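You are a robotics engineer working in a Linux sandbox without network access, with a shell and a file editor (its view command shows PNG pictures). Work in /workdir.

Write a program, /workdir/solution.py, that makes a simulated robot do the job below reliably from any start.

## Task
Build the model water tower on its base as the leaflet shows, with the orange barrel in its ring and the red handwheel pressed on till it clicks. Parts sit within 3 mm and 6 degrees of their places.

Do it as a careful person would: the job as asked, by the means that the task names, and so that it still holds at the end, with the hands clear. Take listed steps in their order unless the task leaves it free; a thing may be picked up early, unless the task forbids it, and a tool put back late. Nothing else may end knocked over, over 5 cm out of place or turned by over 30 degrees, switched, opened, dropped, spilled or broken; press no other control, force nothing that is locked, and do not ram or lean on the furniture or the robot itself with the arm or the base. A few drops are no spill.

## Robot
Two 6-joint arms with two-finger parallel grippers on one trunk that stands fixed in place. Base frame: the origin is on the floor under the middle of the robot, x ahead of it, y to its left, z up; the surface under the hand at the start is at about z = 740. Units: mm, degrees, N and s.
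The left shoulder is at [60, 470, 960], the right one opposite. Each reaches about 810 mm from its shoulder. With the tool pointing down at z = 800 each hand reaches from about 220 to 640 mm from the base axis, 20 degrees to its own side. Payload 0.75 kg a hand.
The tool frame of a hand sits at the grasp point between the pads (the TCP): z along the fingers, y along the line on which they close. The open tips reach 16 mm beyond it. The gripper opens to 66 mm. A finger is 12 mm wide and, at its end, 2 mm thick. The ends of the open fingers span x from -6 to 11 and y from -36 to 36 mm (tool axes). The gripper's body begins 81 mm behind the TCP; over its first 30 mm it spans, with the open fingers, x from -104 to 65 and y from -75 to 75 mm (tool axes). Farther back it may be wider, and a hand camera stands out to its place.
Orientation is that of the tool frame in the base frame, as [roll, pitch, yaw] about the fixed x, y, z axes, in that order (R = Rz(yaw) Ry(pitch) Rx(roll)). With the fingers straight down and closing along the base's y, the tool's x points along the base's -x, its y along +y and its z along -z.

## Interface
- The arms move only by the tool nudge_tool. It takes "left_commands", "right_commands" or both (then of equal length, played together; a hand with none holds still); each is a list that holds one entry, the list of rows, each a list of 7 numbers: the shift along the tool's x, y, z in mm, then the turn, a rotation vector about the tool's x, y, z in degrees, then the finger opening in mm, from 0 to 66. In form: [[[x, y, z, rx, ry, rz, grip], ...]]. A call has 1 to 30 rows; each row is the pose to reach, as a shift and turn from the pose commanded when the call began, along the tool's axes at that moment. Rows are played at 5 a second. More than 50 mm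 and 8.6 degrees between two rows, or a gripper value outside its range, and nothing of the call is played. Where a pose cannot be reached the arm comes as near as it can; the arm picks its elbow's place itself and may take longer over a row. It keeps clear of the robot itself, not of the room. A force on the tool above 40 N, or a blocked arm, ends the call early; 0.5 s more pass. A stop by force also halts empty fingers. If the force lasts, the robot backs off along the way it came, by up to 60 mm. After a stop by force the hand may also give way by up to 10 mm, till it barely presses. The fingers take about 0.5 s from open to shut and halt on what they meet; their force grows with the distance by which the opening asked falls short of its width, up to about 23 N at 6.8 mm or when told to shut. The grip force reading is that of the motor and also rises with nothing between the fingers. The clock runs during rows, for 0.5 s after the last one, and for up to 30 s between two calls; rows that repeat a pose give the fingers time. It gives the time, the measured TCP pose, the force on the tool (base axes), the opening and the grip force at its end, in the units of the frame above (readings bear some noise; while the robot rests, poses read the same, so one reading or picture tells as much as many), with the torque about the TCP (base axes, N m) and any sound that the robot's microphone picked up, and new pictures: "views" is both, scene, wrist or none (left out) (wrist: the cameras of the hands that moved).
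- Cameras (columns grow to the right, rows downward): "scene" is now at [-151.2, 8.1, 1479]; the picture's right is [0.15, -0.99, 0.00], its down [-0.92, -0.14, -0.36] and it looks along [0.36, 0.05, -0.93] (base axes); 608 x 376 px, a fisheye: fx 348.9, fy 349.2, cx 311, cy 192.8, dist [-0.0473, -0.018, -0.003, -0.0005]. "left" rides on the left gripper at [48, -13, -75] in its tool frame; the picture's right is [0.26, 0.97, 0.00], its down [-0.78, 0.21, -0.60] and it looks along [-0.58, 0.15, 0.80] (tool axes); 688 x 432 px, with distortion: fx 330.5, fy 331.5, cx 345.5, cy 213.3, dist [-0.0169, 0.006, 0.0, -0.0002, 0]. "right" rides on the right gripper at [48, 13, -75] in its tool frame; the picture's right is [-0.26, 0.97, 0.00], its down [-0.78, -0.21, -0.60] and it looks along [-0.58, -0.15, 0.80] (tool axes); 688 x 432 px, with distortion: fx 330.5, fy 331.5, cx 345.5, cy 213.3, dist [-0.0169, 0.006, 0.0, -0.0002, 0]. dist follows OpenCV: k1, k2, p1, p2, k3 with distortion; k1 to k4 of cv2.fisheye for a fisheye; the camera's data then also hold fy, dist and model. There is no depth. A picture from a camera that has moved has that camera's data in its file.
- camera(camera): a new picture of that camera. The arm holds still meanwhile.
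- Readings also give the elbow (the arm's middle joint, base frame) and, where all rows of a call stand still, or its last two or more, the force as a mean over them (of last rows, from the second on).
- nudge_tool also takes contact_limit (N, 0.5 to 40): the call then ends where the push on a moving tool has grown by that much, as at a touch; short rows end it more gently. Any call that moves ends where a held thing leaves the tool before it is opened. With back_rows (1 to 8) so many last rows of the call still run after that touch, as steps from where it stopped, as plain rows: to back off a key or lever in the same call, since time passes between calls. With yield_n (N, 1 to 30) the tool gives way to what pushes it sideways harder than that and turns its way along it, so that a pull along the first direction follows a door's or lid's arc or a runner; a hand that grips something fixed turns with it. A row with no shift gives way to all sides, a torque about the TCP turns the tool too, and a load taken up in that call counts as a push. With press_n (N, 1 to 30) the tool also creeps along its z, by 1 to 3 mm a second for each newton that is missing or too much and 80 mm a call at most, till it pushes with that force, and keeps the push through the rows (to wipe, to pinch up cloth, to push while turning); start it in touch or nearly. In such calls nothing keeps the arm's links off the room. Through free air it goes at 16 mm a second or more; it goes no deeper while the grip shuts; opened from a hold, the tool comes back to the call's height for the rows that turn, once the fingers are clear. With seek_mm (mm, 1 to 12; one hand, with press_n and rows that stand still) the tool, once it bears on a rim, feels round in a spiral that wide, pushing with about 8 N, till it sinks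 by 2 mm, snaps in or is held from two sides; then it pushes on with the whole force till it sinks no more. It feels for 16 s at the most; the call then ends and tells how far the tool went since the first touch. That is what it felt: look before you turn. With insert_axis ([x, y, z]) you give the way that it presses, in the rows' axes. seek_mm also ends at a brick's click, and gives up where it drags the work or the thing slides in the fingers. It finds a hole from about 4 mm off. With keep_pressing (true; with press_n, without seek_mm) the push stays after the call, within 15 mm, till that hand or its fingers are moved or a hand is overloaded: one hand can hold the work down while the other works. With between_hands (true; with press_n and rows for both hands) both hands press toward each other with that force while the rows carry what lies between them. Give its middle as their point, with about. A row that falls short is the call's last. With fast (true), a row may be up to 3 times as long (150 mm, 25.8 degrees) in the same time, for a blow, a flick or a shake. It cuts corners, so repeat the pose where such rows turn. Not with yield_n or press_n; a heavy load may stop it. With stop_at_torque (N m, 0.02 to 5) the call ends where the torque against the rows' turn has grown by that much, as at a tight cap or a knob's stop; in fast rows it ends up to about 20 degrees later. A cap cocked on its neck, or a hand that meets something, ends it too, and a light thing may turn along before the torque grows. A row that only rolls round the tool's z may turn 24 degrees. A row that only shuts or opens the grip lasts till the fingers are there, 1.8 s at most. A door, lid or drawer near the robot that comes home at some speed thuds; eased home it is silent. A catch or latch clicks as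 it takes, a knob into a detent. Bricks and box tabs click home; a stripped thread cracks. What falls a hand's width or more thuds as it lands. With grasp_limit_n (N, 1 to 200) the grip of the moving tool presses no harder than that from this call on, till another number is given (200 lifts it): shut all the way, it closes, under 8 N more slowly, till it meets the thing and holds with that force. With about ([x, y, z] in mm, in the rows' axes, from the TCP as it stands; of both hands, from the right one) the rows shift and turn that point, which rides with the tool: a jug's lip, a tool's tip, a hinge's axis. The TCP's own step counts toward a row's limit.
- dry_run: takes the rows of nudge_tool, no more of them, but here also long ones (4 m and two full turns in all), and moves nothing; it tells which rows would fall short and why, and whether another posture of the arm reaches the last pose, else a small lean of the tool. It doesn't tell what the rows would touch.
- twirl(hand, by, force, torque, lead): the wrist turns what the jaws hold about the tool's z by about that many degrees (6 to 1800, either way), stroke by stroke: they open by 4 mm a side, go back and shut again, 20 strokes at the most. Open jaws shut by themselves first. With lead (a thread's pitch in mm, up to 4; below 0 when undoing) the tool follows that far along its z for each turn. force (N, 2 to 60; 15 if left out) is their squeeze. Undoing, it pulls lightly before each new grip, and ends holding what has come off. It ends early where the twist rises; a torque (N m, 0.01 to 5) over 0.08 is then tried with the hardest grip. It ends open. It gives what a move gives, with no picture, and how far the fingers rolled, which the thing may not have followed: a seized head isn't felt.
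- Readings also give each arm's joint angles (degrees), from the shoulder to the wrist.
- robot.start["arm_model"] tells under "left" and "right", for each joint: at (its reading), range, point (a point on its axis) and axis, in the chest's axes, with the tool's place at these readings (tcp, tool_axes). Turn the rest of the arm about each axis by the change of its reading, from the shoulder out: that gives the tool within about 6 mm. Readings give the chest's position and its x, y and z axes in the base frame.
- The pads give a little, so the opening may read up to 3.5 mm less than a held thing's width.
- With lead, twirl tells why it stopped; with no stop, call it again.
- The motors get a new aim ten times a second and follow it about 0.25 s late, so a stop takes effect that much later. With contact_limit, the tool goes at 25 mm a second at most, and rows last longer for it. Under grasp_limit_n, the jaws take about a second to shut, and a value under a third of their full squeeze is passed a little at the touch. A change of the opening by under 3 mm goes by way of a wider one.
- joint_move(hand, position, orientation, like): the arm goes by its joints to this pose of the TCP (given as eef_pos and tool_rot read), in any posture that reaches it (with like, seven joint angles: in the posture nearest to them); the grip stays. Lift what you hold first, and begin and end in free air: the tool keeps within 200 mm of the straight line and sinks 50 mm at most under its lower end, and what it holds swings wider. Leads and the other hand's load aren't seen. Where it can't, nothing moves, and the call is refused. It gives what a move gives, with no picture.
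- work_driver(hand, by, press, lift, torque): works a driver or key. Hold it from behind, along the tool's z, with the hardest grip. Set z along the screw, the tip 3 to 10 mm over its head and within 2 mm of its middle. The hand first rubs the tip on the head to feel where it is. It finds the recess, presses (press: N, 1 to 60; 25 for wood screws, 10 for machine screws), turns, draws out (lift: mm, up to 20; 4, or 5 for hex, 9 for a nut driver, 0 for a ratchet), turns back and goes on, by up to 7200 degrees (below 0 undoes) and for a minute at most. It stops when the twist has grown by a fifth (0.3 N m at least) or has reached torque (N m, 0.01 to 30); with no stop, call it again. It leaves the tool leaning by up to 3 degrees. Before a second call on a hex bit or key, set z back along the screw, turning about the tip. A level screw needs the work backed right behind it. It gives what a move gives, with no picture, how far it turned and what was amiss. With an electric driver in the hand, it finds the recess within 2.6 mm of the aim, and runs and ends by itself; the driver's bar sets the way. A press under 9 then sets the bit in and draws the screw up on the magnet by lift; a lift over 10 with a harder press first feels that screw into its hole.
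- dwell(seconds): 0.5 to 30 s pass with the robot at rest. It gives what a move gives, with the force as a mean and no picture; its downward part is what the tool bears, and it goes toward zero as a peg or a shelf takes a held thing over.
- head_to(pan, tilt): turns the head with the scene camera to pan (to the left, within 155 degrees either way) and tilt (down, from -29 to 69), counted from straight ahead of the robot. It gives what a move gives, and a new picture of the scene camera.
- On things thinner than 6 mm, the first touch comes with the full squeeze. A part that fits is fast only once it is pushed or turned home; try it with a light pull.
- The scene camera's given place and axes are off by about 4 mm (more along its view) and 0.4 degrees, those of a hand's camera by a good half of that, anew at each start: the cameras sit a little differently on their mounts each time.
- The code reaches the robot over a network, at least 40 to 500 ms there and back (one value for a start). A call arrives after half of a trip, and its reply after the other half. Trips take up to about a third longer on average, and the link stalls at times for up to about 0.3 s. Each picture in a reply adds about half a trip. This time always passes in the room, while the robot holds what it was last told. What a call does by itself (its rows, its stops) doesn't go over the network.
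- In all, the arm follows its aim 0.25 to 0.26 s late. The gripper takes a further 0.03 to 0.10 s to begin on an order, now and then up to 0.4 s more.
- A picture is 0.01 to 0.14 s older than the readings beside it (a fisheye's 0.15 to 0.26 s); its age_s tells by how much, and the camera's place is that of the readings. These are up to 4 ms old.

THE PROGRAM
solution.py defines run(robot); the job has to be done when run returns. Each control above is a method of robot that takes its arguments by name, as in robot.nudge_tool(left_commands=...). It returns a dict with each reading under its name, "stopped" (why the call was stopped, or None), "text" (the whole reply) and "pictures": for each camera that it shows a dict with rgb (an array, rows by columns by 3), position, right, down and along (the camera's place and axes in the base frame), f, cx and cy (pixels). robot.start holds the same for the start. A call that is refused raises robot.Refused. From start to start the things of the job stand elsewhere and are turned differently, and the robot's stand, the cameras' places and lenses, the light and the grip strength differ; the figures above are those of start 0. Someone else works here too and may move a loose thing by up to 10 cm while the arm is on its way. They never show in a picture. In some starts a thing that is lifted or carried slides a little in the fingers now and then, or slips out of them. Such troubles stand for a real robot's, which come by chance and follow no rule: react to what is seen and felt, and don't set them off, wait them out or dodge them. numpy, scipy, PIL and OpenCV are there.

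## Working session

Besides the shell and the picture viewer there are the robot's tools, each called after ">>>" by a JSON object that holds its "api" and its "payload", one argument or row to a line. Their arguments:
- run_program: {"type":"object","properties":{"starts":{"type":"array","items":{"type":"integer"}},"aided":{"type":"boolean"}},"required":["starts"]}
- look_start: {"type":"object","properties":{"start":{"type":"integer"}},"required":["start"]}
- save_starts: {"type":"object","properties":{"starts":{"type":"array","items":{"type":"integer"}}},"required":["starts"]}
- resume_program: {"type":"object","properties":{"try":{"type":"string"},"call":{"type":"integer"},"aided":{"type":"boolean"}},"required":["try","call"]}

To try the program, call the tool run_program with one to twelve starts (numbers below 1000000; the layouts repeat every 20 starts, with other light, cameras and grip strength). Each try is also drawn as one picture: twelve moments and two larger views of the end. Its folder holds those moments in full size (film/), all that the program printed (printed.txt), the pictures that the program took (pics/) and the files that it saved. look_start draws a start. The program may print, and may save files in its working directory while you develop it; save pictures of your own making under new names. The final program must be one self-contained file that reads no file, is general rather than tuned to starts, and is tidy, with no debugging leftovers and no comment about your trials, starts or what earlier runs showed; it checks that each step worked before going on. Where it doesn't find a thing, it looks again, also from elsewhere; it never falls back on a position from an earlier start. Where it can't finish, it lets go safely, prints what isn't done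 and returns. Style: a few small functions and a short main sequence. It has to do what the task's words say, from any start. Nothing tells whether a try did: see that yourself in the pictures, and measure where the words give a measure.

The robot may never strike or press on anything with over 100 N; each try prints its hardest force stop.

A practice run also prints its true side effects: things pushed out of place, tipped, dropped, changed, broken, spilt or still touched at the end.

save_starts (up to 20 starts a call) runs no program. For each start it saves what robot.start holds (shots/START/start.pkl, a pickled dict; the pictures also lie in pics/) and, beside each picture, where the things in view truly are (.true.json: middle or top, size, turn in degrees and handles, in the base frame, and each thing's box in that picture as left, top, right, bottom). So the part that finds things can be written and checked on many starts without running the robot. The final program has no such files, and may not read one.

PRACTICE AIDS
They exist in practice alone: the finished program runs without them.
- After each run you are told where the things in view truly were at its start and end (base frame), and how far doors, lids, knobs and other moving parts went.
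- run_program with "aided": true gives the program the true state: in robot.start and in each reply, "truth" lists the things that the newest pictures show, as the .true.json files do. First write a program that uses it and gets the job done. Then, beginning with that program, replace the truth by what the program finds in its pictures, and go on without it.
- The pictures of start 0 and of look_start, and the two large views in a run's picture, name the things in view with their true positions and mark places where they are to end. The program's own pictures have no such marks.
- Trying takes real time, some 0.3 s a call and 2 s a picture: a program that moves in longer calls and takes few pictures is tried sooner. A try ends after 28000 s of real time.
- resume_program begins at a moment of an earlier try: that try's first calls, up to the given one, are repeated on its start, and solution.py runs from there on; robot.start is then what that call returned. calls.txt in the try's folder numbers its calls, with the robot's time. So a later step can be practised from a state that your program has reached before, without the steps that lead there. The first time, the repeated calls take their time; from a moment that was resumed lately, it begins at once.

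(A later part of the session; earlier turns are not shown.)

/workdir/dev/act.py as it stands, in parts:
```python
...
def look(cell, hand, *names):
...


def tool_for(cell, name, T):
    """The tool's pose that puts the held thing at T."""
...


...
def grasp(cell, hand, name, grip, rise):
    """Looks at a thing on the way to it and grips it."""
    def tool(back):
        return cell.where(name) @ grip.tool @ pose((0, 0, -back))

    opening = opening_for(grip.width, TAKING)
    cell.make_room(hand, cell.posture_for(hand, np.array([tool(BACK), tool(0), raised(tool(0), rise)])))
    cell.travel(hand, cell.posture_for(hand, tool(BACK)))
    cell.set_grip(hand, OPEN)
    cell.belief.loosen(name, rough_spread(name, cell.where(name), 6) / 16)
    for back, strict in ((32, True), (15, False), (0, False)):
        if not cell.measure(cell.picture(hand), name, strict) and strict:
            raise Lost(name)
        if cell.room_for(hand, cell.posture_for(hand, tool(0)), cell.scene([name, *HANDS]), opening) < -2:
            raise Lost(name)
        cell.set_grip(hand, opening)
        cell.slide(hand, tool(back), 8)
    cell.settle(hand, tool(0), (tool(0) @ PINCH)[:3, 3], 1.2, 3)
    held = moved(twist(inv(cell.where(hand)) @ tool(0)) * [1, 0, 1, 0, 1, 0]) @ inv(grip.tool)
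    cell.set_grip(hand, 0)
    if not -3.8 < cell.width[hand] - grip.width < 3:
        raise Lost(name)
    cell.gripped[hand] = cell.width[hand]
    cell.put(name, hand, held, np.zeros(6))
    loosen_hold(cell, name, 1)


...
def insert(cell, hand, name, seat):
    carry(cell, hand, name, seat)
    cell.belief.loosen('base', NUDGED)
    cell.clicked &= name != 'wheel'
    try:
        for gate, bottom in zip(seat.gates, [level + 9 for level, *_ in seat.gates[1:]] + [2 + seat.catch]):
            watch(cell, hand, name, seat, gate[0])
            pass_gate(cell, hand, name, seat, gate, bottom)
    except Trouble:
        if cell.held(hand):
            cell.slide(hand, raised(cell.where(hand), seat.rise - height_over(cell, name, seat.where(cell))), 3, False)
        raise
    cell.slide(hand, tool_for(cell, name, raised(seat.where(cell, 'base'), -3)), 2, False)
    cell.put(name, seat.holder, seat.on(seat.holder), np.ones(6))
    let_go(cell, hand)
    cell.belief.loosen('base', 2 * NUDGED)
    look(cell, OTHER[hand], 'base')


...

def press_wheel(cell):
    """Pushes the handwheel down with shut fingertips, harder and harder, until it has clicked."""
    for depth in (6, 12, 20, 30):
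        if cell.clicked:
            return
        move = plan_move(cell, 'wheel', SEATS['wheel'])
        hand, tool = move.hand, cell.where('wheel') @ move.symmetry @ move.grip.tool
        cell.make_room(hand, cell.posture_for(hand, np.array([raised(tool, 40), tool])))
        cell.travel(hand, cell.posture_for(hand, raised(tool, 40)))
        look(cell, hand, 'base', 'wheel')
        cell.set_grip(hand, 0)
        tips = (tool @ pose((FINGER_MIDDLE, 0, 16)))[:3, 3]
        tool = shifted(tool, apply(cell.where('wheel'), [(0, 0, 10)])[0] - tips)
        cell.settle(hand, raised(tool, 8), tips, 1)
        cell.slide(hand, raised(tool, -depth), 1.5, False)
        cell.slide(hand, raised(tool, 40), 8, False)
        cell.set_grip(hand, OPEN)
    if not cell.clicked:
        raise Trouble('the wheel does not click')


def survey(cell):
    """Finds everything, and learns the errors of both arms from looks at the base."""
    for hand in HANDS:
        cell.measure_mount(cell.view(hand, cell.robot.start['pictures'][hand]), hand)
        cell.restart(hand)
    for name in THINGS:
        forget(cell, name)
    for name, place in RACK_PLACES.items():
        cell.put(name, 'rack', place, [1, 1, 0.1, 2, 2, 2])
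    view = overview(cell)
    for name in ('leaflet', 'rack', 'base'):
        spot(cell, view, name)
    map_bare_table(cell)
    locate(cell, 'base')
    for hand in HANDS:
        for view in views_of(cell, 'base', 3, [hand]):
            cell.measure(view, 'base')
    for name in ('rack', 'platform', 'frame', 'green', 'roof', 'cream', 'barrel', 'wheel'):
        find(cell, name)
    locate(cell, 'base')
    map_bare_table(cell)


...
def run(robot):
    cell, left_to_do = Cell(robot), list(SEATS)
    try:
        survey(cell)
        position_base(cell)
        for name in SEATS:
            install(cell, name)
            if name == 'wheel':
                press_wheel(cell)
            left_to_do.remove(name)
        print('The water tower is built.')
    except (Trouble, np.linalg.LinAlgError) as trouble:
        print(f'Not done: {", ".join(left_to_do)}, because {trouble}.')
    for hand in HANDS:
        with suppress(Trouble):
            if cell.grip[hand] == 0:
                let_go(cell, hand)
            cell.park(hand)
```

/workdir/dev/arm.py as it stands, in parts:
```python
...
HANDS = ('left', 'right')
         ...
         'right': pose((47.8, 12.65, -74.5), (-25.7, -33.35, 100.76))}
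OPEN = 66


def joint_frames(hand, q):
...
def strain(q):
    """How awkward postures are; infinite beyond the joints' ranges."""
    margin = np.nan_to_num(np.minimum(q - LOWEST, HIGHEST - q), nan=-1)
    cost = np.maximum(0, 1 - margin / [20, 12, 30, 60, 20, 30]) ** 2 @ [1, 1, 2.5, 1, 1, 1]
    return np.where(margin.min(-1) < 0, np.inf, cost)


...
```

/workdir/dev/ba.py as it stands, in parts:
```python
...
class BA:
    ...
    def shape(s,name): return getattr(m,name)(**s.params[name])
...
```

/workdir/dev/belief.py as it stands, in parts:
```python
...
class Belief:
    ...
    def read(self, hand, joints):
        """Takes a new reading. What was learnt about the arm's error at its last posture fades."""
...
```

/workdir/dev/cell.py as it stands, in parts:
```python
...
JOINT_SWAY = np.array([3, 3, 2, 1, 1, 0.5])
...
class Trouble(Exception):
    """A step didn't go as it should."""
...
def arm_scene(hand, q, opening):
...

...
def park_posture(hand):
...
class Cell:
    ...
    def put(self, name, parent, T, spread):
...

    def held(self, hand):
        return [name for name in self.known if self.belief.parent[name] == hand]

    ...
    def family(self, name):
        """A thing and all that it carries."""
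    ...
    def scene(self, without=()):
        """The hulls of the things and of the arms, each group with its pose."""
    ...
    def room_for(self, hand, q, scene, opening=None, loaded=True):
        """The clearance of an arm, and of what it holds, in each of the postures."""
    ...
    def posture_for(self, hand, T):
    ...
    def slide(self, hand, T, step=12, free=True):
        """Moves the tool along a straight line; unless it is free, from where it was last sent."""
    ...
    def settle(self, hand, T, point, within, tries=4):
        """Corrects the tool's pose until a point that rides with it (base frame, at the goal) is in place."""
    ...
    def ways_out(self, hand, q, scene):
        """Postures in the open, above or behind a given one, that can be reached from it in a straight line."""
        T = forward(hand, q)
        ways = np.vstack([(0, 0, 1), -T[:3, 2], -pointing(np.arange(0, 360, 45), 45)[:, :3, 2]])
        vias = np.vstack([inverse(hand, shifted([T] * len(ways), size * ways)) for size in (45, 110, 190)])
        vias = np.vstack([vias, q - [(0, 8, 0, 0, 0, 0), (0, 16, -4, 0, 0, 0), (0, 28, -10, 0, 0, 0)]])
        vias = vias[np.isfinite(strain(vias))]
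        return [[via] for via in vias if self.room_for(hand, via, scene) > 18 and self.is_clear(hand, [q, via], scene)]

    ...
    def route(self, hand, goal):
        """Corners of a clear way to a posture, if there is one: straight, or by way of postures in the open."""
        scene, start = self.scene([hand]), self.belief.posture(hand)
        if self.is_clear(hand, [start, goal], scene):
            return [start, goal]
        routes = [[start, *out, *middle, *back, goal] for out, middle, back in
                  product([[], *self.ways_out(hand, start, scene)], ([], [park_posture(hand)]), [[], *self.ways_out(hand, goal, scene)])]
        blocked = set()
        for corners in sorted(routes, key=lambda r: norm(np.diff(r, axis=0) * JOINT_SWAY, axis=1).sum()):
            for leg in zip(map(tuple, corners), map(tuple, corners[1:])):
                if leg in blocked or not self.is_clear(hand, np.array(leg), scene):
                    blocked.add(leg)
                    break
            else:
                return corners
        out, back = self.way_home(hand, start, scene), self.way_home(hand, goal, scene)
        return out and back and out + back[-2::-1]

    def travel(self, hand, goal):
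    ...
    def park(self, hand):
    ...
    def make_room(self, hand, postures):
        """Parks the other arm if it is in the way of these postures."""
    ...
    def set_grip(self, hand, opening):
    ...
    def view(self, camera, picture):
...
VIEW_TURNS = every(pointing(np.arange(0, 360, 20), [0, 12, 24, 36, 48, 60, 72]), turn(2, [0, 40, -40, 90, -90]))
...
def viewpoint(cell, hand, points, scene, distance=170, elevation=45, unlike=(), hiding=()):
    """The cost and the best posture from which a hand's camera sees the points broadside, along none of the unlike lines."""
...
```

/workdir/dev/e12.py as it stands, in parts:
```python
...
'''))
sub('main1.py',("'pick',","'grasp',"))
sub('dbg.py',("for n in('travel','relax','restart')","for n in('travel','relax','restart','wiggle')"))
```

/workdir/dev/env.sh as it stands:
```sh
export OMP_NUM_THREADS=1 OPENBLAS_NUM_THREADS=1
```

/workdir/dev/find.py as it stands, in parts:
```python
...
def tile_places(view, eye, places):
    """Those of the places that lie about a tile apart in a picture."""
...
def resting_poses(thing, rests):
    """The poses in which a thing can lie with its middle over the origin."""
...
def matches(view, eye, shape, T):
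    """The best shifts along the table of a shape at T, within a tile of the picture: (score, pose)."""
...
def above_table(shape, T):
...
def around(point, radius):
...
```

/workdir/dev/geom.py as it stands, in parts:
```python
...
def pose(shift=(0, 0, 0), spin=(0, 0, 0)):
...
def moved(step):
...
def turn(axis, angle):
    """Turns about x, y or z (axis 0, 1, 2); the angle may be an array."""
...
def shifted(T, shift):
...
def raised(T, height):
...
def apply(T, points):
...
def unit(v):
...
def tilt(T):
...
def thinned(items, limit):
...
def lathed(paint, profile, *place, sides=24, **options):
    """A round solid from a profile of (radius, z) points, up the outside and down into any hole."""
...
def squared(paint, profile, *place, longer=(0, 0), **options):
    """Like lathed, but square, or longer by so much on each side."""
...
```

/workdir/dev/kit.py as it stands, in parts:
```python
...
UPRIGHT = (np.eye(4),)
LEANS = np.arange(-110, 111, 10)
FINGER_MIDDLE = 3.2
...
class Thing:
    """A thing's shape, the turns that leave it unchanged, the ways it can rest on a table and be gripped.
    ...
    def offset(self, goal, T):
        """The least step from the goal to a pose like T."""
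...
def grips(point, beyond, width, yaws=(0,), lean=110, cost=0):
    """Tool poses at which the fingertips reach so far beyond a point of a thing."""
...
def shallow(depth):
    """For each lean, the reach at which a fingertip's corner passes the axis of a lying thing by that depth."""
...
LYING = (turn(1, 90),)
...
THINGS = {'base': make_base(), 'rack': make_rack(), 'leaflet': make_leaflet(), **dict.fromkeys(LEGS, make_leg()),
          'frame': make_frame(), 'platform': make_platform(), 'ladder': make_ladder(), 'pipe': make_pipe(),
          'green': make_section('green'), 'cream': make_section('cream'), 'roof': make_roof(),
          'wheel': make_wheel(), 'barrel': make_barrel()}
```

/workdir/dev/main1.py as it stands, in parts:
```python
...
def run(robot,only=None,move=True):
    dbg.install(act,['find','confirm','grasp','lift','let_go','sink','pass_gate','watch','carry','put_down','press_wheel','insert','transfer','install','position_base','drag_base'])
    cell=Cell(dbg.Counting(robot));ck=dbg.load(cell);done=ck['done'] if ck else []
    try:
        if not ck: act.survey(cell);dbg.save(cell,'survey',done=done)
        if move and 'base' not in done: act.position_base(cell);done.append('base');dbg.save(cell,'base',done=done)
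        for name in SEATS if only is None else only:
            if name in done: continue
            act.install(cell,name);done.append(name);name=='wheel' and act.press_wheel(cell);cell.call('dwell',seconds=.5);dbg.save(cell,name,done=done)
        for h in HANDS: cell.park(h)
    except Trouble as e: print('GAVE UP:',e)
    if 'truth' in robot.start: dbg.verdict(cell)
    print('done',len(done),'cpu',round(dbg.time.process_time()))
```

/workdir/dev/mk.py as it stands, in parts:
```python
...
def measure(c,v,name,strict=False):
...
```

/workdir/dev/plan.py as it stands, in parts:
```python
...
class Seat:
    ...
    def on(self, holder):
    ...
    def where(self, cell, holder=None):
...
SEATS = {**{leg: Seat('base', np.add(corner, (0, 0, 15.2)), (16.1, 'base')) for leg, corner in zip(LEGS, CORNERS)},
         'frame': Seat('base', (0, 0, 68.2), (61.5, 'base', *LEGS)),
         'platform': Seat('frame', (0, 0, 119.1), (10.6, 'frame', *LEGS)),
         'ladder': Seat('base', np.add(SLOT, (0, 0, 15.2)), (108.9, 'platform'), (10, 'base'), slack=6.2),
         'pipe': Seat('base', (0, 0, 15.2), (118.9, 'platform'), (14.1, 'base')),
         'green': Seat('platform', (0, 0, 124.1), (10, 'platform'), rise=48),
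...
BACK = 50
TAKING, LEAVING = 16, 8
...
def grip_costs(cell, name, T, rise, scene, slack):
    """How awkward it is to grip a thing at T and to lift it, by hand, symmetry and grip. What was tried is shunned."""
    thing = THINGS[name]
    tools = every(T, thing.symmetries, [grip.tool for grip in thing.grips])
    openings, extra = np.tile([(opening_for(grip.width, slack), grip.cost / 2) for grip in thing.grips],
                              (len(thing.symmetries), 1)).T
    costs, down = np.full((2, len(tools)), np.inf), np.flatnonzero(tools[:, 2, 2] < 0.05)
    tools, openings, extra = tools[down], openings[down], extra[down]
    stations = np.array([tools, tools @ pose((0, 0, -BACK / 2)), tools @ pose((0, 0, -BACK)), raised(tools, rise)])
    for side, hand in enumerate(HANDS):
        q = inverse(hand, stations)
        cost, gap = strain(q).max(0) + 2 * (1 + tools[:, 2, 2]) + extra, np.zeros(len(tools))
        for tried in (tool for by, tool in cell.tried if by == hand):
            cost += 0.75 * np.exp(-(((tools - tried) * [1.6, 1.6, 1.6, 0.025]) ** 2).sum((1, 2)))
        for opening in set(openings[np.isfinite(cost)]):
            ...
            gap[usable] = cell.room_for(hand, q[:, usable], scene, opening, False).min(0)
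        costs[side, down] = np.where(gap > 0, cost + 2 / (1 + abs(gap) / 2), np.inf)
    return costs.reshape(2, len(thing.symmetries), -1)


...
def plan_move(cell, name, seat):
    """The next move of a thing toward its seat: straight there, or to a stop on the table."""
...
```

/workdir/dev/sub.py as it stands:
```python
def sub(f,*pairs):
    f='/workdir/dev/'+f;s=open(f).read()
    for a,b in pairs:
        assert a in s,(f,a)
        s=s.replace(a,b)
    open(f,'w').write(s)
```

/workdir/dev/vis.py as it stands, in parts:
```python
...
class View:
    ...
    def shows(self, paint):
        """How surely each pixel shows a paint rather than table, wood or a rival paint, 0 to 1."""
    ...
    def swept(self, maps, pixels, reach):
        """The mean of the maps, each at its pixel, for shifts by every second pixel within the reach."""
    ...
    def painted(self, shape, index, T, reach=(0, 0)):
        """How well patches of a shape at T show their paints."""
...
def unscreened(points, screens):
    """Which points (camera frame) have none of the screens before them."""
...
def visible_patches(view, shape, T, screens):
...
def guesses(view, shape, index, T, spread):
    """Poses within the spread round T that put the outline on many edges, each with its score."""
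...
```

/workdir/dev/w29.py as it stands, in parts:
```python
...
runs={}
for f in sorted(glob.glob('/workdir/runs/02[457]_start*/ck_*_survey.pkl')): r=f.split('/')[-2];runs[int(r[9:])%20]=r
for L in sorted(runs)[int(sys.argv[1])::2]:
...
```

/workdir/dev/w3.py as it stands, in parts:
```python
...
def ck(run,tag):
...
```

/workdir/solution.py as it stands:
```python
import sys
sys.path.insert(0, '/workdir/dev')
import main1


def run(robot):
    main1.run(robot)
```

```bash
cd /workdir/dev; . ./env.sh; cat > e17.py <<'E'
from sub import sub
sub('arm.py',
('''    """How awkward postures are; infinite beyond the joints' ranges."""''',
 '''    """How awkward postures are: a last resort at the ends of the joints' ranges, infinite beyond."""'''),
('''    return np.where(margin.min(-1) < 0, np.inf, cost)''',
 '''    return np.where(margin.min(-1) < -2.5, np.inf, cost + LAST_RESORT * (margin.min(-1) < 0))'''),
('''OPEN = 66
''','''OPEN = 66
LAST_RESORT = 25
'''))
sub('cell.py',('''vias[np.isfinite(strain(vias))]''','''vias[strain(vias) < LAST_RESORT]'''))
sub('plan.py',
('''        costs[side, down] = np.where(gap > 0, cost + 2 / (1 + abs(gap) / 2), np.inf)''',
 '''        costs[side, down] = np.where(gap > -1.5, cost + np.where(gap > 0, 2 / (1 + abs(gap) / 2), LAST_RESORT - gap), np.inf)'''))
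s=open('act.py').read()
a=s.index('def press_wheel');b=s.index('def survey')
s=s[:a]+'''def press_wheel(cell):
    """If the handwheel hasn't clicked yet, pushes it down with shut fingertips, harder and harder."""
    wheel = THINGS['wheel']
    for depth in (8, 14, 22, 30):
        if cell.clicked:
            return
        costs = grip_costs(cell, 'wheel', cell.where('wheel'), 30, cell.scene(['wheel', *HANDS]), 0)
        if np.isinf(costs.min()):
            break
        side, symmetry, index = np.unravel_index(costs.argmin(), costs.shape)
        hand, grip = HANDS[side], wheel.grips[index]
        tool = cell.where('wheel') @ wheel.symmetries[symmetry] @ grip.tool
        cell.make_room(hand, cell.posture_for(hand, np.array([raised(tool, 30), tool])))
        cell.set_grip(hand, grip.width)
        cell.travel(hand, cell.posture_for(hand, raised(tool, 30)))
        look(cell, hand, 'base', 'wheel')
        cell.set_grip(hand, 0)
        tips = (tool @ pose((FINGER_MIDDLE, 0, 16)))[:3, 3]
        tool = shifted(tool, apply(cell.where('wheel'), [(0, 0, 10)])[0] - tips)
        cell.settle(hand, raised(tool, 8), tips, 1)
        cell.slide(hand, raised(tool, -depth), 1.5, False)
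        cell.slide(hand, raised(tool, 25), 8, False)
        cell.set_grip(hand, grip.width)
    if not cell.clicked:
        raise Trouble('the wheel does not click')


'''+s[b:]
open('act.py','w').write(s)
sub('act.py',
('''    cell.slide(hand, tool_for(cell, name, raised(seat.where(cell, 'base'), -3)), 2, False)
''','''    for depth in (3, 7, 12, 18):
        cell.slide(hand, tool_for(cell, name, raised(seat.where(cell, 'base'), -depth)), 2, False)
        if cell.clicked or not seat.catch:
            break
'''),
('''    cell, left_to_do = Cell(robot), list(SEATS)''','''    cell, left_to_do = Cell(robot), [*SEATS, "the wheel's click"]'''),
('''            if name == 'wheel':
                press_wheel(cell)
            left_to_do.remove(name)
''','''            left_to_do.remove(name)
        press_wheel(cell)
'''))
sub('main1.py',("name=='wheel' and act.press_wheel(cell);",""),("        for h in HANDS: cell.park(h)\n","        if only is None: act.press_wheel(cell)\n        for h in HANDS: cell.park(h)\n"))
E
python e17.py; grep -n "isfinite\|isinf" arm.py cell.py find.py plan.py act.py; sed -i 's/02\[457\]_start/0[23][1457]_start/' w29.py; ls -d ../runs/0[23][1457]_start* | wc -l
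```

```text
cell.py:357:    order, best = np.argsort(cost)[:np.isfinite(cost).sum()], (np.inf, None)
plan.py:59:        for opening in set(openings[np.isfinite(cost)]):
plan.py:60:            usable = np.isfinite(cost) & (openings == opening)
plan.py:110:    if not np.isfinite(total.min()):
plan.py:148:                and np.isfinite((holding + grip_costs(cell, 'base', T, THINGS['base'].lift, scene, LEAVING).min(1)).min()):
act.py:269:        if np.isinf(costs.min()):
56
```

```bash
cd /workdir/dev; . ./env.sh; python - <<'E'
from sub import sub
sub('plan.py',("""                and np.isfinite((holding + grip_costs(cell, 'base', T, THINGS['base'].lift, scene, LEAVING).min(1)).min()):""",
"""                and (holding + grip_costs(cell, 'base', T, THINGS['base'].lift, scene, LEAVING).min(1)).min() < LAST_RESORT:"""))
E
cd ../runs; for f in $(grep -l "slipped out" 0[23]*/log.txt); do echo "== $f"; grep -B4 -m1 "slipped out" $f | sed 's/ \+/ /g' | cut -c1-110 | grep -v "see " | tr '\n' '|'; echo; done
```

```text
== 020_start5/log.txt
 854.9 #412 insert right platform| 854.9 #412 carry right platform| 854.9 #412 travel right| 858.6 #413 restart right| 859.6 #414 !! Trouble the platform slipped out|
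== 021_start48/log.txt
1174.7 #681 carry right platform|1174.7 #681 travel left|1180.2 #682 travel right|1183.1 #683 restart right|1183.9 #684 !! Trouble the platform slipped out|
== 024_start77/log.txt
 893.4 #454 travel right| 898.3 #455 travel left| 900.2 #456 restart left| 901.1 #457 restart right| 902.0 #458 !! Trouble the ladder slipped out|
== 025_start87/log.txt
1185.9 #627 grip right 0 -> 48.6|1185.9 #627 lift right platform 30|1188.4 #628 restart left|1189.3 #629 restart right|1190.2 #630 !! Trouble the platform slipped out|
== 027_start102/log.txt
 752.5 #357 grip right 0 -> 48.0| 752.5 #357 lift right platform| 754.9 #358 restart left| 755.6 #359 restart right| 756.4 #360 !! Trouble the platform slipped out|
== 031_start1027/log.txt
1070.9 #542 travel left|1075.0 #543 travel right|1078.0 #544 restart left|1079.0 #545 restart right|1080.0 #546 !! Trouble the roof slipped out|
```

>>> {"api": "resume_program", "payload": {
  "try": "031_start204",
  "call": 559
}}

```text
start 204: the program crashed; ended at 1130 s after 0 calls; force stops 0; side effects: none; picture: runs/032_start204/film.png
truly, at the start (base frame, mm): tower base middle [498.0, -5.0, 759.0], turned -8.0 degrees; tower leg middle [587.0, 319.0, 805.0], turned -93.0 degrees; tower leg middle [584.0, 266.0, 805.0], turned -93.0 degrees; tower leg middle [581.0, 214.0, 805.0], turned -93.0 degrees; tower leg middle [578.0, 161.0, 805.0], turned -93.0 degrees; grey brace frame middle [411.0, -187.0, 756.0], turned -173.0 degrees; tower platform middle [547.0, -273.0, 766.0], turned 75.0 degrees; blue standpipe middle [511.0, 304.0, 816.0], turned -93.0 degrees; yellow model ladder middle [509.0, 204.0, 815.0], turned -93.0 degrees; green tank section middle [447.0, -501.0, 761.0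], turned 79.0 degrees; cream tank section middle [353.0, -414.0, 761.0], turned 2.0 degrees; red tank roof middle [543.0, -478.0, 765.0], turned -145.0 degrees; orange model barrel middle [343.0, 202.0, 756.0], turned -165.0 degrees; red handwheel middle [399.0, 133.0, 750.0], turned 87.0 degrees; tank board middle [512.0, -311.0, 748.0], turned -90.0 degrees; rusty roadside barrier middle [655.0, 813.0, 752.0], turned -86.0 degrees
truly, at the end (base frame, mm): tower base middle [453.0, -5.0, 759.0], turned -5.0 degrees; tower leg middle [486.0, -36.0, 811.0], turned -95.0 degrees; tower leg middle [421.0, 42.0, 811.0], turned 175.0 degrees; grey brace frame middle [453.0, 3.0, 816.0], turned 85.0 degrees; tower platform middle [452.0, -3.0, 869.0], turned -6.0 degrees; green tank section middle [453.0, 3.0, 884.0], turned 45.0 degrees; cream tank section middle [453.0, 4.0, 920.0], turned 162.0 degrees; red tank roof middle [453.0, 4.0, 955.0], turned -14.0 degrees; orange model barrel middle [343.0, 202.0, 756.0], turned -165.0 degrees; red handwheel middle [398.0, 133.0, 750.0], turned 92.0 degrees; girder board middle [505.0, 245.0, 753.0], turned -93.0 degrees; tank board middle [512.0, -311.0, 748.0], turned -90.0 degrees; water tower leaflet middle [802.0, -68.0, 873.0], turned -102.0 degrees
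/workdir/dev/cell.py:117: RuntimeWarning: invalid value encountered in cast
  cells = np.clip(((points - BENCH[0])[..., :2] / GRID).round(), 0, np.subtract(self.bare.shape, 1)).astype(int)
Traceback (most recent call last):
  File "solution.py", line 7, in run
    main1.run(robot)
    ~~~~~~~~~^^^^^^^
  File "/workdir/dev/main1.py", line 13, in run
    act.install(cell,name);done.append(name);cell.call('dwell',seconds=.5);dbg.save(cell,name,done=done)
    ~~~~~~~~~~~^^^^^^^^^^^
  File "/workdir/dev/dbg.py", line 24, in g
    r=f(*a,**k)
  File "/workdir/dev/act.py", line 252, in install
    transfer(cell, name, SEATS[name])
    ~~~~~~~~^^^^^^^^^^^^^^^^^^^^^^^^^
  File "/workdir/dev/dbg.py", line 24, in g
    r=f(*a,**k)
  File "/workdir/dev/act.py", line 205, in transfer
    move = plan_move(cell, name, seat)
  File "/workdir/dev/dbg.py", line 88, in plan_move
    t=time.process_time();m=planf(cell,name,seat,*a);T=m.seat.where(cell)
                            ~~~~~^^^^^^^^^^^^^^^^^^^
  File "/workdir/dev/plan.py", line 99, in plan_move
    here = grip_costs(cell, name, above_table(thing.shape, cell.where(name)), rise, scene, TAKING)
  File "/workdir/dev/plan.py", line 61, in grip_costs
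    gap[usable] = cell.room_for(hand, q[:, usable], scene, opening, False).min(0)
                  ~~~~~~~~~~~~~^^^^^^^^^^^^^^^^^^^^^^^^^^^^^^^^^^^^^^^^^^^
  File "/workdir/dev/cell.py", line 127, in room_for
    over_clutter = (radii > 12) & (self.bare_around(centres) < radii)
                                   ~~~~~~~~~~~~~~~~^^^^^^^^^
  File "/workdir/dev/cell.py", line 118, in bare_around
    return self.bare[cells[..., 0], cells[..., 1]]
           ~~~~~~~~~^^^^^^^^^^^^^^^^^^^^^^^^^^^^^^
IndexError: index -9223372036854775808 is out of bounds for axis 0 with size 137
```

```bash
cd /workdir/dev; . ./env.sh; sed -i 's/np.minimum(q - LOWEST, HIGHEST - q), nan=-1)/np.minimum(q - LOWEST, HIGHEST - q), nan=-90)/' arm.py; python - <<'E'
from w3 import *
c=ck('031_start204','roof');c.tried=[]
import plan;plan.map_bare_table=lambda c:None
for n in('wheel','barrel'):
    m=plan_move(c,n,SEATS[n]);print(n,m.hand,180-tilt(m.grip.tool),m.seat.where(c)[:3,3])
print(viewpoint(c,'left',apply(c.where('wheel'),thinned(THINGS['wheel'].shape.points,16)),c.scene(HANDS)))
E
```

```text
wheel left 40.0 [ 339.8 -135.8  740. ]
barrel left 30.0 [373.1 -27.4 754. ]
(np.float64(0.8892976743167511), array([-61.2,  36.7,  87. ,  26.4,  63.9, -74.6]))
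```

>>> {"api": "resume_program", "payload": {
  "try": "031_start204",
  "call": 559
}}

```text
start 204: the program ran to its end; ended at 1382 s after 112 calls; force stops 0; side effects: none; picture: runs/033_start204/film.png
truly, at the start (base frame, mm): tower base middle [498.0, -5.0, 759.0], turned -8.0 degrees; tower leg middle [587.0, 319.0, 805.0], turned -93.0 degrees; tower leg middle [584.0, 266.0, 805.0], turned -93.0 degrees; tower leg middle [581.0, 214.0, 805.0], turned -93.0 degrees; tower leg middle [578.0, 161.0, 805.0], turned -93.0 degrees; grey brace frame middle [411.0, -187.0, 756.0], turned -173.0 degrees; tower platform middle [547.0, -273.0, 766.0], turned 75.0 degrees; blue standpipe middle [511.0, 304.0, 816.0], turned -93.0 degrees; yellow model ladder middle [509.0, 204.0, 815.0], turned -93.0 degrees; green tank section middle [447.0, -501.0, 761.0], turned 79.0 degrees; cream tank section middle [353.0, -414.0, 761.0], turned 2.0 degrees; red tank roof middle [543.0, -478.0, 765.0], turned -145.0 degrees; orange model barrel middle [343.0, 202.0, 756.0], turned -165.0 degrees; red handwheel middle [399.0, 133.0, 750.0], turned 87.0 degrees; tank board middle [512.0, -311.0, 748.0], turned -90.0 degrees; rusty roadside barrier middle [655.0, 813.0, 752.0], turned -86.0 degrees
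truly, at the end (base frame, mm): tower base middle [454.0, -4.0, 759.0], turned -5.0 degrees; tower leg middle [486.0, -35.0, 811.0], turned -95.0 degrees; tower leg middle [421.0, 43.0, 811.0], turned 175.0 degrees; tower leg middle [414.0, -28.0, 811.0], turned 175.0 degrees; grey brace frame middle [454.0, 4.0, 816.0], turned 85.0 degrees; tower platform middle [453.0, -3.0, 869.0], turned -6.0 degrees; blue standpipe middle [454.0, 4.0, 822.0], turned 170.0 degrees; yellow model ladder middle [448.0, -54.0, 821.0], turned 175.0 degrees; green tank section middle [453.0, 4.0, 884.0], turned 45.0 degrees; cream tank section middle [453.0, 4.0, 920.0], turned 162.0 degrees; red tank roof middle [454.0, 5.0, 955.0], turned -14.0 degrees; orange model barrel middle [377.0, -25.0, 770.0], turned 100.0 degrees; red handwheel middle [525.0, -33.0, 776.0], turned 175.0 degrees; tank board middle [512.0, -311.0, 748.0], turned -90.0 degrees; girder board middle [505.0, 245.0, 753.0], turned -93.0 degrees
the wheel is not where it should be; trying again
done 14 cpu 35
```

```bash
cd /workdir/runs/033_start204; grep -v "travel\|-> " log.txt | sed 's/ \+/ /g' | cut -c1-150 | grep -B8 -A14 "Lost" | head -50; echo ...; grep -v "travel\|-> " log.txt | sed 's/ \+/ /g' | cut -c1-150 | grep -B6 -A6 SOUND
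```

```text
1188.0 #582 slide left by [ 1.1 -0.1 -10.5] miss [-0.5 -1.7 4.1] [-0.1 -0.3 -0.5] F[-4. 8.1 4.8] w26.4
1188.0 #582 let_go left
1188.0 #582 relax left
1192.9 #585 slide left by [-21.6 24. 38.2] miss [ 0.5 -2.1 0.4] [-0.3 -0. -0.3] F[ 2.2 -6.4 -3.5] w36.4
1192.9 #585 transfer wheel
1192.9 #585 plan wheel right lean 50 w28 from [ 367.3 -137.6 741.2] -1 tilt 0 to seat [520.7 -38.1 768.6] -6 0.2s
1192.9 #585 grasp right wheel [ 28 0] 30
1209.0 #589 see 589_right wheel True m0.73 n261 d[ 2.8 0.2 -1.8 0.2 0.6 -0. ] sd[3.5 3.5 8.3 7.2 7.2 0.2] 
1209.0 #589 !! Lost the wheel is not where it should be
1209.0 #589 find wheel
1209.0 #589 confirm wheel
1213.4 #591 sight 591_right wheel 0.59[0.81, 0.73, 1.0]@[370, -139, 739] 0.58[0.81, 0.71, 1.0]@[370, -139, 739] 0.54[0.8, 0.67, 1.0]@[370, -139, 739] 
1219.8 #593 sight 593_right wheel 0.57[0.81, 0.7, 1.0]@[371, -140, 739] 0.56[0.81, 0.7, 1.0]@[371, -140, 739] 0.56[0.81, 0.7, 1.0]@[371, -140, 739] 2.
1219.8 #593 see 593_right wheel True m0.81 n261 d[ 0.7 -0.8 0.7 -0.3 -0.3 -0. ] sd[0.6 0.7 0.8 0.8 0.8 0.2] 
1233.2 #596 position_base
1233.2 #596 transfer wheel
1234.9 #597 plan wheel right lean 50 w28 from [ 370.3 -139. 739.5] -0 tilt 1 to seat [520.9 -38.1 768.6] -6 7.0s
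1234.9 #597 grasp right wheel [ 28 0] 30
1248.3 #599 see 599_right wheel True m0.69 n261 d[ 0.1 0.9 0. -0.3 -0.1 -0. ] sd[1.6 1.6 2.1 1.8 1.8 0.2] 
1252.1 #601 slide right by [ 4.9 14.6 -13.5] miss [-1.1 -0.4 -0.7] [-0. 0.2 -0.1] F[-3. -2. 2.5] w44.0
1252.1 #602 see 602_right wheel True m0.65 n261 d[-0.3 -0.4 -0.2 -0. 0. -0. ] sd[0.3 0.7 0.4 0.3 0.3 0.2] 
1254.0 #603 slide right by [ 4. 12.9 -10.3] miss [ 0.2 -0.2 0.5] [ 0. 0.1 -0.1] F[-2.8 -2.4 2.3] w44.0
1254.0 #604 see 604_right wheel True m0.65 n261 d[-0.1 -0. -0.2 0.1 0.1 0. ] sd[0.3 0.5 0.3 0.2 0.2 0.2] 
...
1275.9 #618 sink right wheel 5
1278.8 #619 slide right by [ 0.1 0.4 -10.1] miss [ 0.5 -0.1 4. ] [-0.1 -0.1 -0.2] F[-7.1 -3.6 2.1] w26.3
1279.8 #620 slide right by [-0.5 0.1 -4. ] miss [0.5 0. 3.4] [-0.1 0. -0.1] F[-7.5 -3.5 2.4] w26.3
1280.9 #621 slide right by [-0.5 -0. -5.4] miss [ 0.2 -0.1 3.2] [-0.1 -0. -0.1] F[-6.8 -4.6 3.3] w26.3
1280.9 #621 sink right wheel 5
1282.2 #622 slide right by [-0.2 0.1 -7.2] miss [0.8 0.6 5. ] [ 0.1 -0.2 -0. ] F[-4.8 -2.4 1.8] w26.3
1283.7 #623 SOUND None ['heard: snap']
1283.7 #623 slide right by [-0.8 -0.6 -9. ] miss [0.5 0.5 7.9] [ 0.3 -0.2 0. ] F[-8.8 -6.1 6.2] w26.3
1283.7 #623 let_go right
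1283.7 #623 relax right
1288.5 #626 slide right by [ 6.4 -38. 31.9] miss [-0.3 0.9 -1.1] [ 0.1 0.1 -0.1] F[ 7.6 3.5 -2.5] w36.3
1288.5 #627 see 627_left base True m0.44 n229 d[ 0.3 0.8 -0.2 0. -0. -0.3] sd[1.5 1.5 0.4 0.1 0.1 1. ] 
1293.1 #630 see 630_right base True m0.52 n376 d[ 0.8 -0.1 0.2 0.1 -0. 0.6] sd[0.9 0.9 0.4 0.1 0.1 0.5] 
```

```bash
cd /workdir/dev; . ./env.sh; python - <<'E'
from sub import sub
sub('act.py',("""        if cell.room_for(hand, cell.posture_for(hand, tool(0)), cell.scene([name, *HANDS]), opening) < -2:
""","""        there = cell.posture_for(hand, above_table(THINGS[name].shape, cell.where(name)) @ grip.tool)
        if cell.room_for(hand, there, cell.scene([name, *HANDS]), opening) < -2:
"""))
E
python build.py; awk 'length>125{print FILENAME":"FNR": "length" "$0}' geom.py arm.py belief.py kit.py vis.py cell.py find.py plan.py act.py; cat head.txt; wc ../solution.py
```

```text
kit.py:17: 127     def __init__(self, solids, turns=1, grips=(), rests=UPRIGHT, bulk=None, spacing=2.0, flip=(), lean=7, lift=30, score=0.17):
kit.py:88: 130                   squared('rust', [(5, 53), (5, 103.9)]), lathed('rust', [(2.95, 103.9), (2.95, 111.5), (1.1, 114.5)], sides=12)],
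kit.py:93: 130     holds = [grips((0, 0, 130), 7, 10), grips((0, 0, 129), shallow(3.8), 10, cost=3), grips((0, 0, 85), shallow(3.8), 10, cost=9)]
kit.py:94: 126     return Thing([lathed('blue', [(3.45, 0), (4.95, 1.5), (4.95, 136), (3.45, 137.5)], sides=16)], 12, holds, UPRIGHT + LYING,
kit.py:141: 129     return Thing([lathed('red', [(14, 4.1), (14, 12), (10.86, 12), (10.86, 8.8), (6.5, 8.8), (6.5, 9.8), (3.2, 9.8), (3.2, 0)])],
kit.py:142: 135                  24, [grips((0, 0, 9), np.where(LEANS > -50, 5, -9), 28, lean=50)], turn(1, [0, 22, 45, 180]), spacing=1.5, score=0.33)
vis.py:69: 127         """Takes the commonest colour at these points (camera frame) for the table's; samples are the camera's earlier ones."""
vis.py:139: 129         return (np.sqrt(self.painted(shape, index, T, reach) * self.painted(shape, index[shape.paints[index] == main], T, reach))
vis.py:248: 130     warps = np.array(list(product(*(np.arange(-n, n + 1) * 3 / size for size in sizes for n in [min(int(0.8 * size + 0.3), 4)]))))
vis.py:269: 131             trials += [(score, T, index) for score, T in [(1, prior @ start)] + guesses(view, shape, index, prior @ start, spread)]
cell.py:12: 126 JOINT_STEPS = np.array([size * unit(np.array(step)) / JOINT_SWAY for size in (6, 18) for step in product((-1, 0, 1), repeat=6)
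cell.py:106: 126         return [name] + [member for other in self.known if self.belief.parent[other] == name for member in self.family(other)]
cell.py:235: 136             merit = np.minimum(self.room_for(hand, steps, scene), 24) - 0.08 * norm((steps - home) * JOINT_SWAY, axis=1) - strain(steps)
cell.py:245: 137                   product([[], *self.ways_out(hand, start, scene)], ([], [park_posture(hand)]), [[], *self.ways_out(hand, goal, scene)])]
cell.py:314: 127         if match < 0.36 or strict and (match < 0.42 or view.painted(shape, visible_patches(view, shape, T, screens), T) < 0.2):
cell.py:349: 127     tools = shifted(np.tile(VIEW_TURNS, (4, 1, 1)), points.mean(0) - reach[:, None] * sights - np.tile(eyes[:, :3, 3], (4, 1)))
find.py:75: 127     trials = [match for place, height, T in product(tile_places(view, eye, places), heights, resting_poses(thing, thing.rests))
find.py:81: 126         if len(poses) < count and crowd < 4 and len(around(middle, 40)) and unscreened(apply(inv(eye), [middle]), screens)[0]:
find.py:172: 130         if spotted and (best.score < thing.score or norm(thing.offset(cell.where(name), cell.where(view.eye) @ best.seen)) < 30) \
act.py:152: 129     arms = [arm_scene(hand, q, cell.width[hand]) for q in cell.posture_for(hand, np.r_[tools, tools[1:2] @ pose((0, 0, -BACK))])]
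act.py:240: 133     cell.put(name, seat.holder, seat.on(seat.holder) @ moved(error * [0.7, 0.7, 0.3, 0.5, 0.5, 0.7]), [0.4, 0.4, 0.3, 0.7, 0.7, 0.7])
"""Builds the model water tower in the order of its leaflet.

Edge models of the parts are fitted to the pictures. A Kalman filter keeps the parts' poses together with
the errors of the arms' readings. One hand carries a part while the other watches it meet its socket.
"""
 1968 11985 97308 ../solution.py
```

```bash
cd /workdir/dev; . ./env.sh; cat > e18.py <<'E'
from sub import sub
sub('kit.py',
("""rests=UPRIGHT, bulk=None, spacing=2.0, flip=(), lean=7, lift=30, score=0.17):""","""rests=UPRIGHT, bulk=None, spacing=2.0, flip=(),
                 lean=7, lift=30, score=0.17):"""),
("""                  squared('rust', [(5, 53), (5, 103.9)]), lathed(""","""                  squared('rust', [(5, 53), (5, 103.9)]),
                  lathed("""),
("""shallow(3.8), 10, cost=3), grips((0, 0, 85), shallow(3.8), 10, cost=9)]""","""shallow(3.8), 10, cost=3),
             grips((0, 0, 85), shallow(3.8), 10, cost=9)]"""),
("""sides=16)], 12, holds, UPRIGHT + LYING,
                 flip=""","""sides=16)], 12, holds,
                 UPRIGHT + LYING, flip="""),
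("""    return Thing([lathed('red', [(14, 4.1), (14, 12), (10.86, 12), (10.86, 8.8), (6.5, 8.8), (6.5, 9.8), (3.2, 9.8), (3.2, 0)])],
                 24, [grips((0, 0, 9), np.where(LEANS > -50, 5, -9), 28, lean=50)], turn(1, [0, 22, 45, 180]), spacing=1.5, score=0.33)""",
"""    profile = [(14, 4.1), (14, 12), (10.86, 12), (10.86, 8.8), (6.5, 8.8), (6.5, 9.8), (3.2, 9.8), (3.2, 0)]
    holds = [grips((0, 0, 9), np.where(LEANS > -50, 5, -9), 28, lean=50)]
    return Thing([lathed('red', profile)], 24, holds, turn(1, [0, 22, 45, 180]), spacing=1.5, score=0.33)"""))
sub('vis.py',
('''        """Takes the commonest colour at these points (camera frame) for the table's; samples are the camera's earlier ones."""''',
 '''        """Takes the commonest colour at these points (camera frame), now and in earlier samples, for the table's."""'''),
("""        return (np.sqrt(self.painted(shape, index, T, reach) * self.painted(shape, index[shape.paints[index] == main], T, reach))
                * (1 - self.swept(repeat(self.shows(main)), halo, reach)))""",
"""        shown = self.painted(shape, index, T, reach) * self.painted(shape, index[shape.paints[index] == main], T, reach)
        return np.sqrt(shown) * (1 - self.swept(repeat(self.shows(main)), halo, reach))"""),
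("""    warps = np.array(list(product(*(np.arange(-n, n + 1) * 3 / size for size in sizes for n in [min(int(0.8 * size + 0.3), 4)]))))
""","""    counts = np.minimum((0.8 * sizes + 0.3).astype(int), 4)
    warps = np.array(list(product(*(np.arange(-n, n + 1) * 3 / size for n, size in zip(counts, sizes)))))
"""),
("""            trials += [(score, T, index) for score, T in [(1, prior @ start)] + guesses(view, shape, index, prior @ start, spread)]
""","""            poses = [(1, prior @ start)] + guesses(view, shape, index, prior @ start, spread)
            trials += [(score, T, index) for score, T in poses]
"""))
sub('cell.py',
("""JOINT_STEPS = np.array([size * unit(np.array(step)) / JOINT_SWAY for size in (6, 18) for step in product((-1, 0, 1), repeat=6)
                        if 0""","""JOINT_STEPS = np.array([size * unit(np.array(step)) / JOINT_SWAY for size in (6, 18)
                        for step in product((-1, 0, 1), repeat=6) if 0"""),
("""        return [name] + [member for other in self.known if self.belief.parent[other] == name for member in self.family(other)]""",
"""        return [name] + [member for other in self.held(name) for member in self.family(other)]"""),
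("""    def held(self, hand):
        return [name for name in self.known if self.belief.parent[name] == hand]""",
"""    def held(self, holder):
        return [name for name in self.known if self.belief.parent[name] == holder]"""),
("""            merit = np.minimum(self.room_for(hand, steps, scene), 24) - 0.08 * norm((steps - home) * JOINT_SWAY, axis=1) - strain(steps)
""","""            room = np.minimum(self.room_for(hand, steps, scene), 24)
            merit = room - 0.08 * norm((steps - home) * JOINT_SWAY, axis=1) - strain(steps)
"""),
("""        routes = [[start, *out, *middle, *back, goal] for out, middle, back in
                  product([[], *self.ways_out(hand, start, scene)], ([], [park_posture(hand)]), [[], *self.ways_out(hand, goal, scene)])]
""","""        outs, backs = ([[], *self.ways_out(hand, end, scene)] for end in (start, goal))
        routes = [[start, *out, *middle, *back, goal]
                  for out, middle, back in product(outs, ([], [park_posture(hand)]), backs)]
"""),
("""        if match < 0.36 or strict and (match < 0.42 or view.painted(shape, visible_patches(view, shape, T, screens), T) < 0.2):
""","""        if match < (0.42 if strict else 0.36):
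            return False
        if strict and view.painted(shape, visible_patches(view, shape, T, screens), T) < 0.2:
"""),
("""    tools = shifted(np.tile(VIEW_TURNS, (4, 1, 1)), points.mean(0) - reach[:, None] * sights - np.tile(eyes[:, :3, 3], (4, 1)))
""","""    places = points.mean(0) - reach[:, None] * sights - np.tile(eyes[:, :3, 3], (4, 1))
    tools = shifted(np.tile(VIEW_TURNS, (4, 1, 1)), places)
"""))
sub('find.py',
("""    trials = [match for place, height, T in product(tile_places(view, eye, places), heights, resting_poses(thing, thing.rests))
              for match in matches(view, eye, shape, shifted(raised(T, height), place))]""",
"""    starts = product(tile_places(view, eye, places), heights, resting_poses(thing, thing.rests))
    trials = [match for place, height, T in starts for match in matches(view, eye, shape, shifted(raised(T, height), place))]"""),
("""        if len(poses) < count and crowd < 4 and len(around(middle, 40)) and unscreened(apply(inv(eye), [middle]), screens)[0]:""",
"""        if len(poses) < count and crowd < 4 and len(around(middle, 40)) \\
                and unscreened(apply(inv(eye), [middle]), screens)[0]:"""),
("""        if spotted and (best.score < thing.score or norm(thing.offset(cell.where(name), cell.where(view.eye) @ best.seen)) < 30) \\
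                and cell.measure(view, name, True):""",
"""        near = norm(thing.offset(cell.where(name), cell.where(view.eye) @ best.seen)) < 30
        if spotted and (near or best.score < thing.score) and cell.measure(view, name, True):"""))
sub('act.py',
("""    arms = [arm_scene(hand, q, cell.width[hand]) for q in cell.posture_for(hand, np.r_[tools, tools[1:2] @ pose((0, 0, -BACK))])]
""","""    postures = cell.posture_for(hand, np.r_[tools, tools[1:2] @ pose((0, 0, -BACK))])
    arms = [arm_scene(hand, q, cell.width[hand]) for q in postures]
"""),
("""    cell.put(name, seat.holder, seat.on(seat.holder) @ moved(error * [0.7, 0.7, 0.3, 0.5, 0.5, 0.7]), [0.4, 0.4, 0.3, 0.7, 0.7, 0.7])
""","""    place = seat.on(seat.holder) @ moved(error * [0.7, 0.7, 0.3, 0.5, 0.5, 0.7])
    cell.put(name, seat.holder, place, [0.4, 0.4, 0.3, 0.7, 0.7, 0.7])
"""))
E
python e18.py; python build.py; awk 'length>126{print FILENAME":"FNR": "length}' ../solution.py; (timeout 500 python mk.py 4 2>&1 | tail -2) & python wb3.py 028_start204 rack 40 46; wait
```

```text
41 left [ 0.18 -0.17  5.11] sat 0.04 [(0.34, [0.53, 0.68, 0.95]), (0.34, [0.52, 0.68, 0.95])]
43 left [ 0.18 -0.17  5.14] sat 0.05 [(0.35, [0.53, 0.7, 0.93]), (0.35, [0.53, 0.7, 0.93])]
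46 left [ 0.17 -0.15  5.27] sat 0.06 [(0.38, [0.64, 0.65, 0.91]), (0.09, [0.16, 0.59, 0.94])]
done 14 cpu 78
4 sim 879 calls 396 pics 201 bas:l30 leg:l20 leg:l10 leg:l30 leg:l20 fra:r20 pla:r20 lad:l50 pip:l30 gre:r20 cre:r20 roo:r30 whe:r40 bar:l30
```

```bash
cd /workdir/dev; cp ../solution.py solution_v4.py; head -c 600 ../solution.py; grep -c DEV ../solution.py
```

```text
"""Builds the model water tower in the order of its leaflet.

Edge models of the parts are fitted to the pictures. A Kalman filter keeps the parts' poses together with
the errors of the arms' readings. One hand carries a part while the other watches it meet its socket.
"""
import re
from collections import namedtuple
from contextlib import suppress
from copy import copy
from functools import lru_cache
from itertools import islice, product, repeat

import cv2
import numpy as np
from numpy.linalg import inv, norm
from scipy.linalg import block_diag
from scipy.spatial import ConvexHull
from scipy0
```

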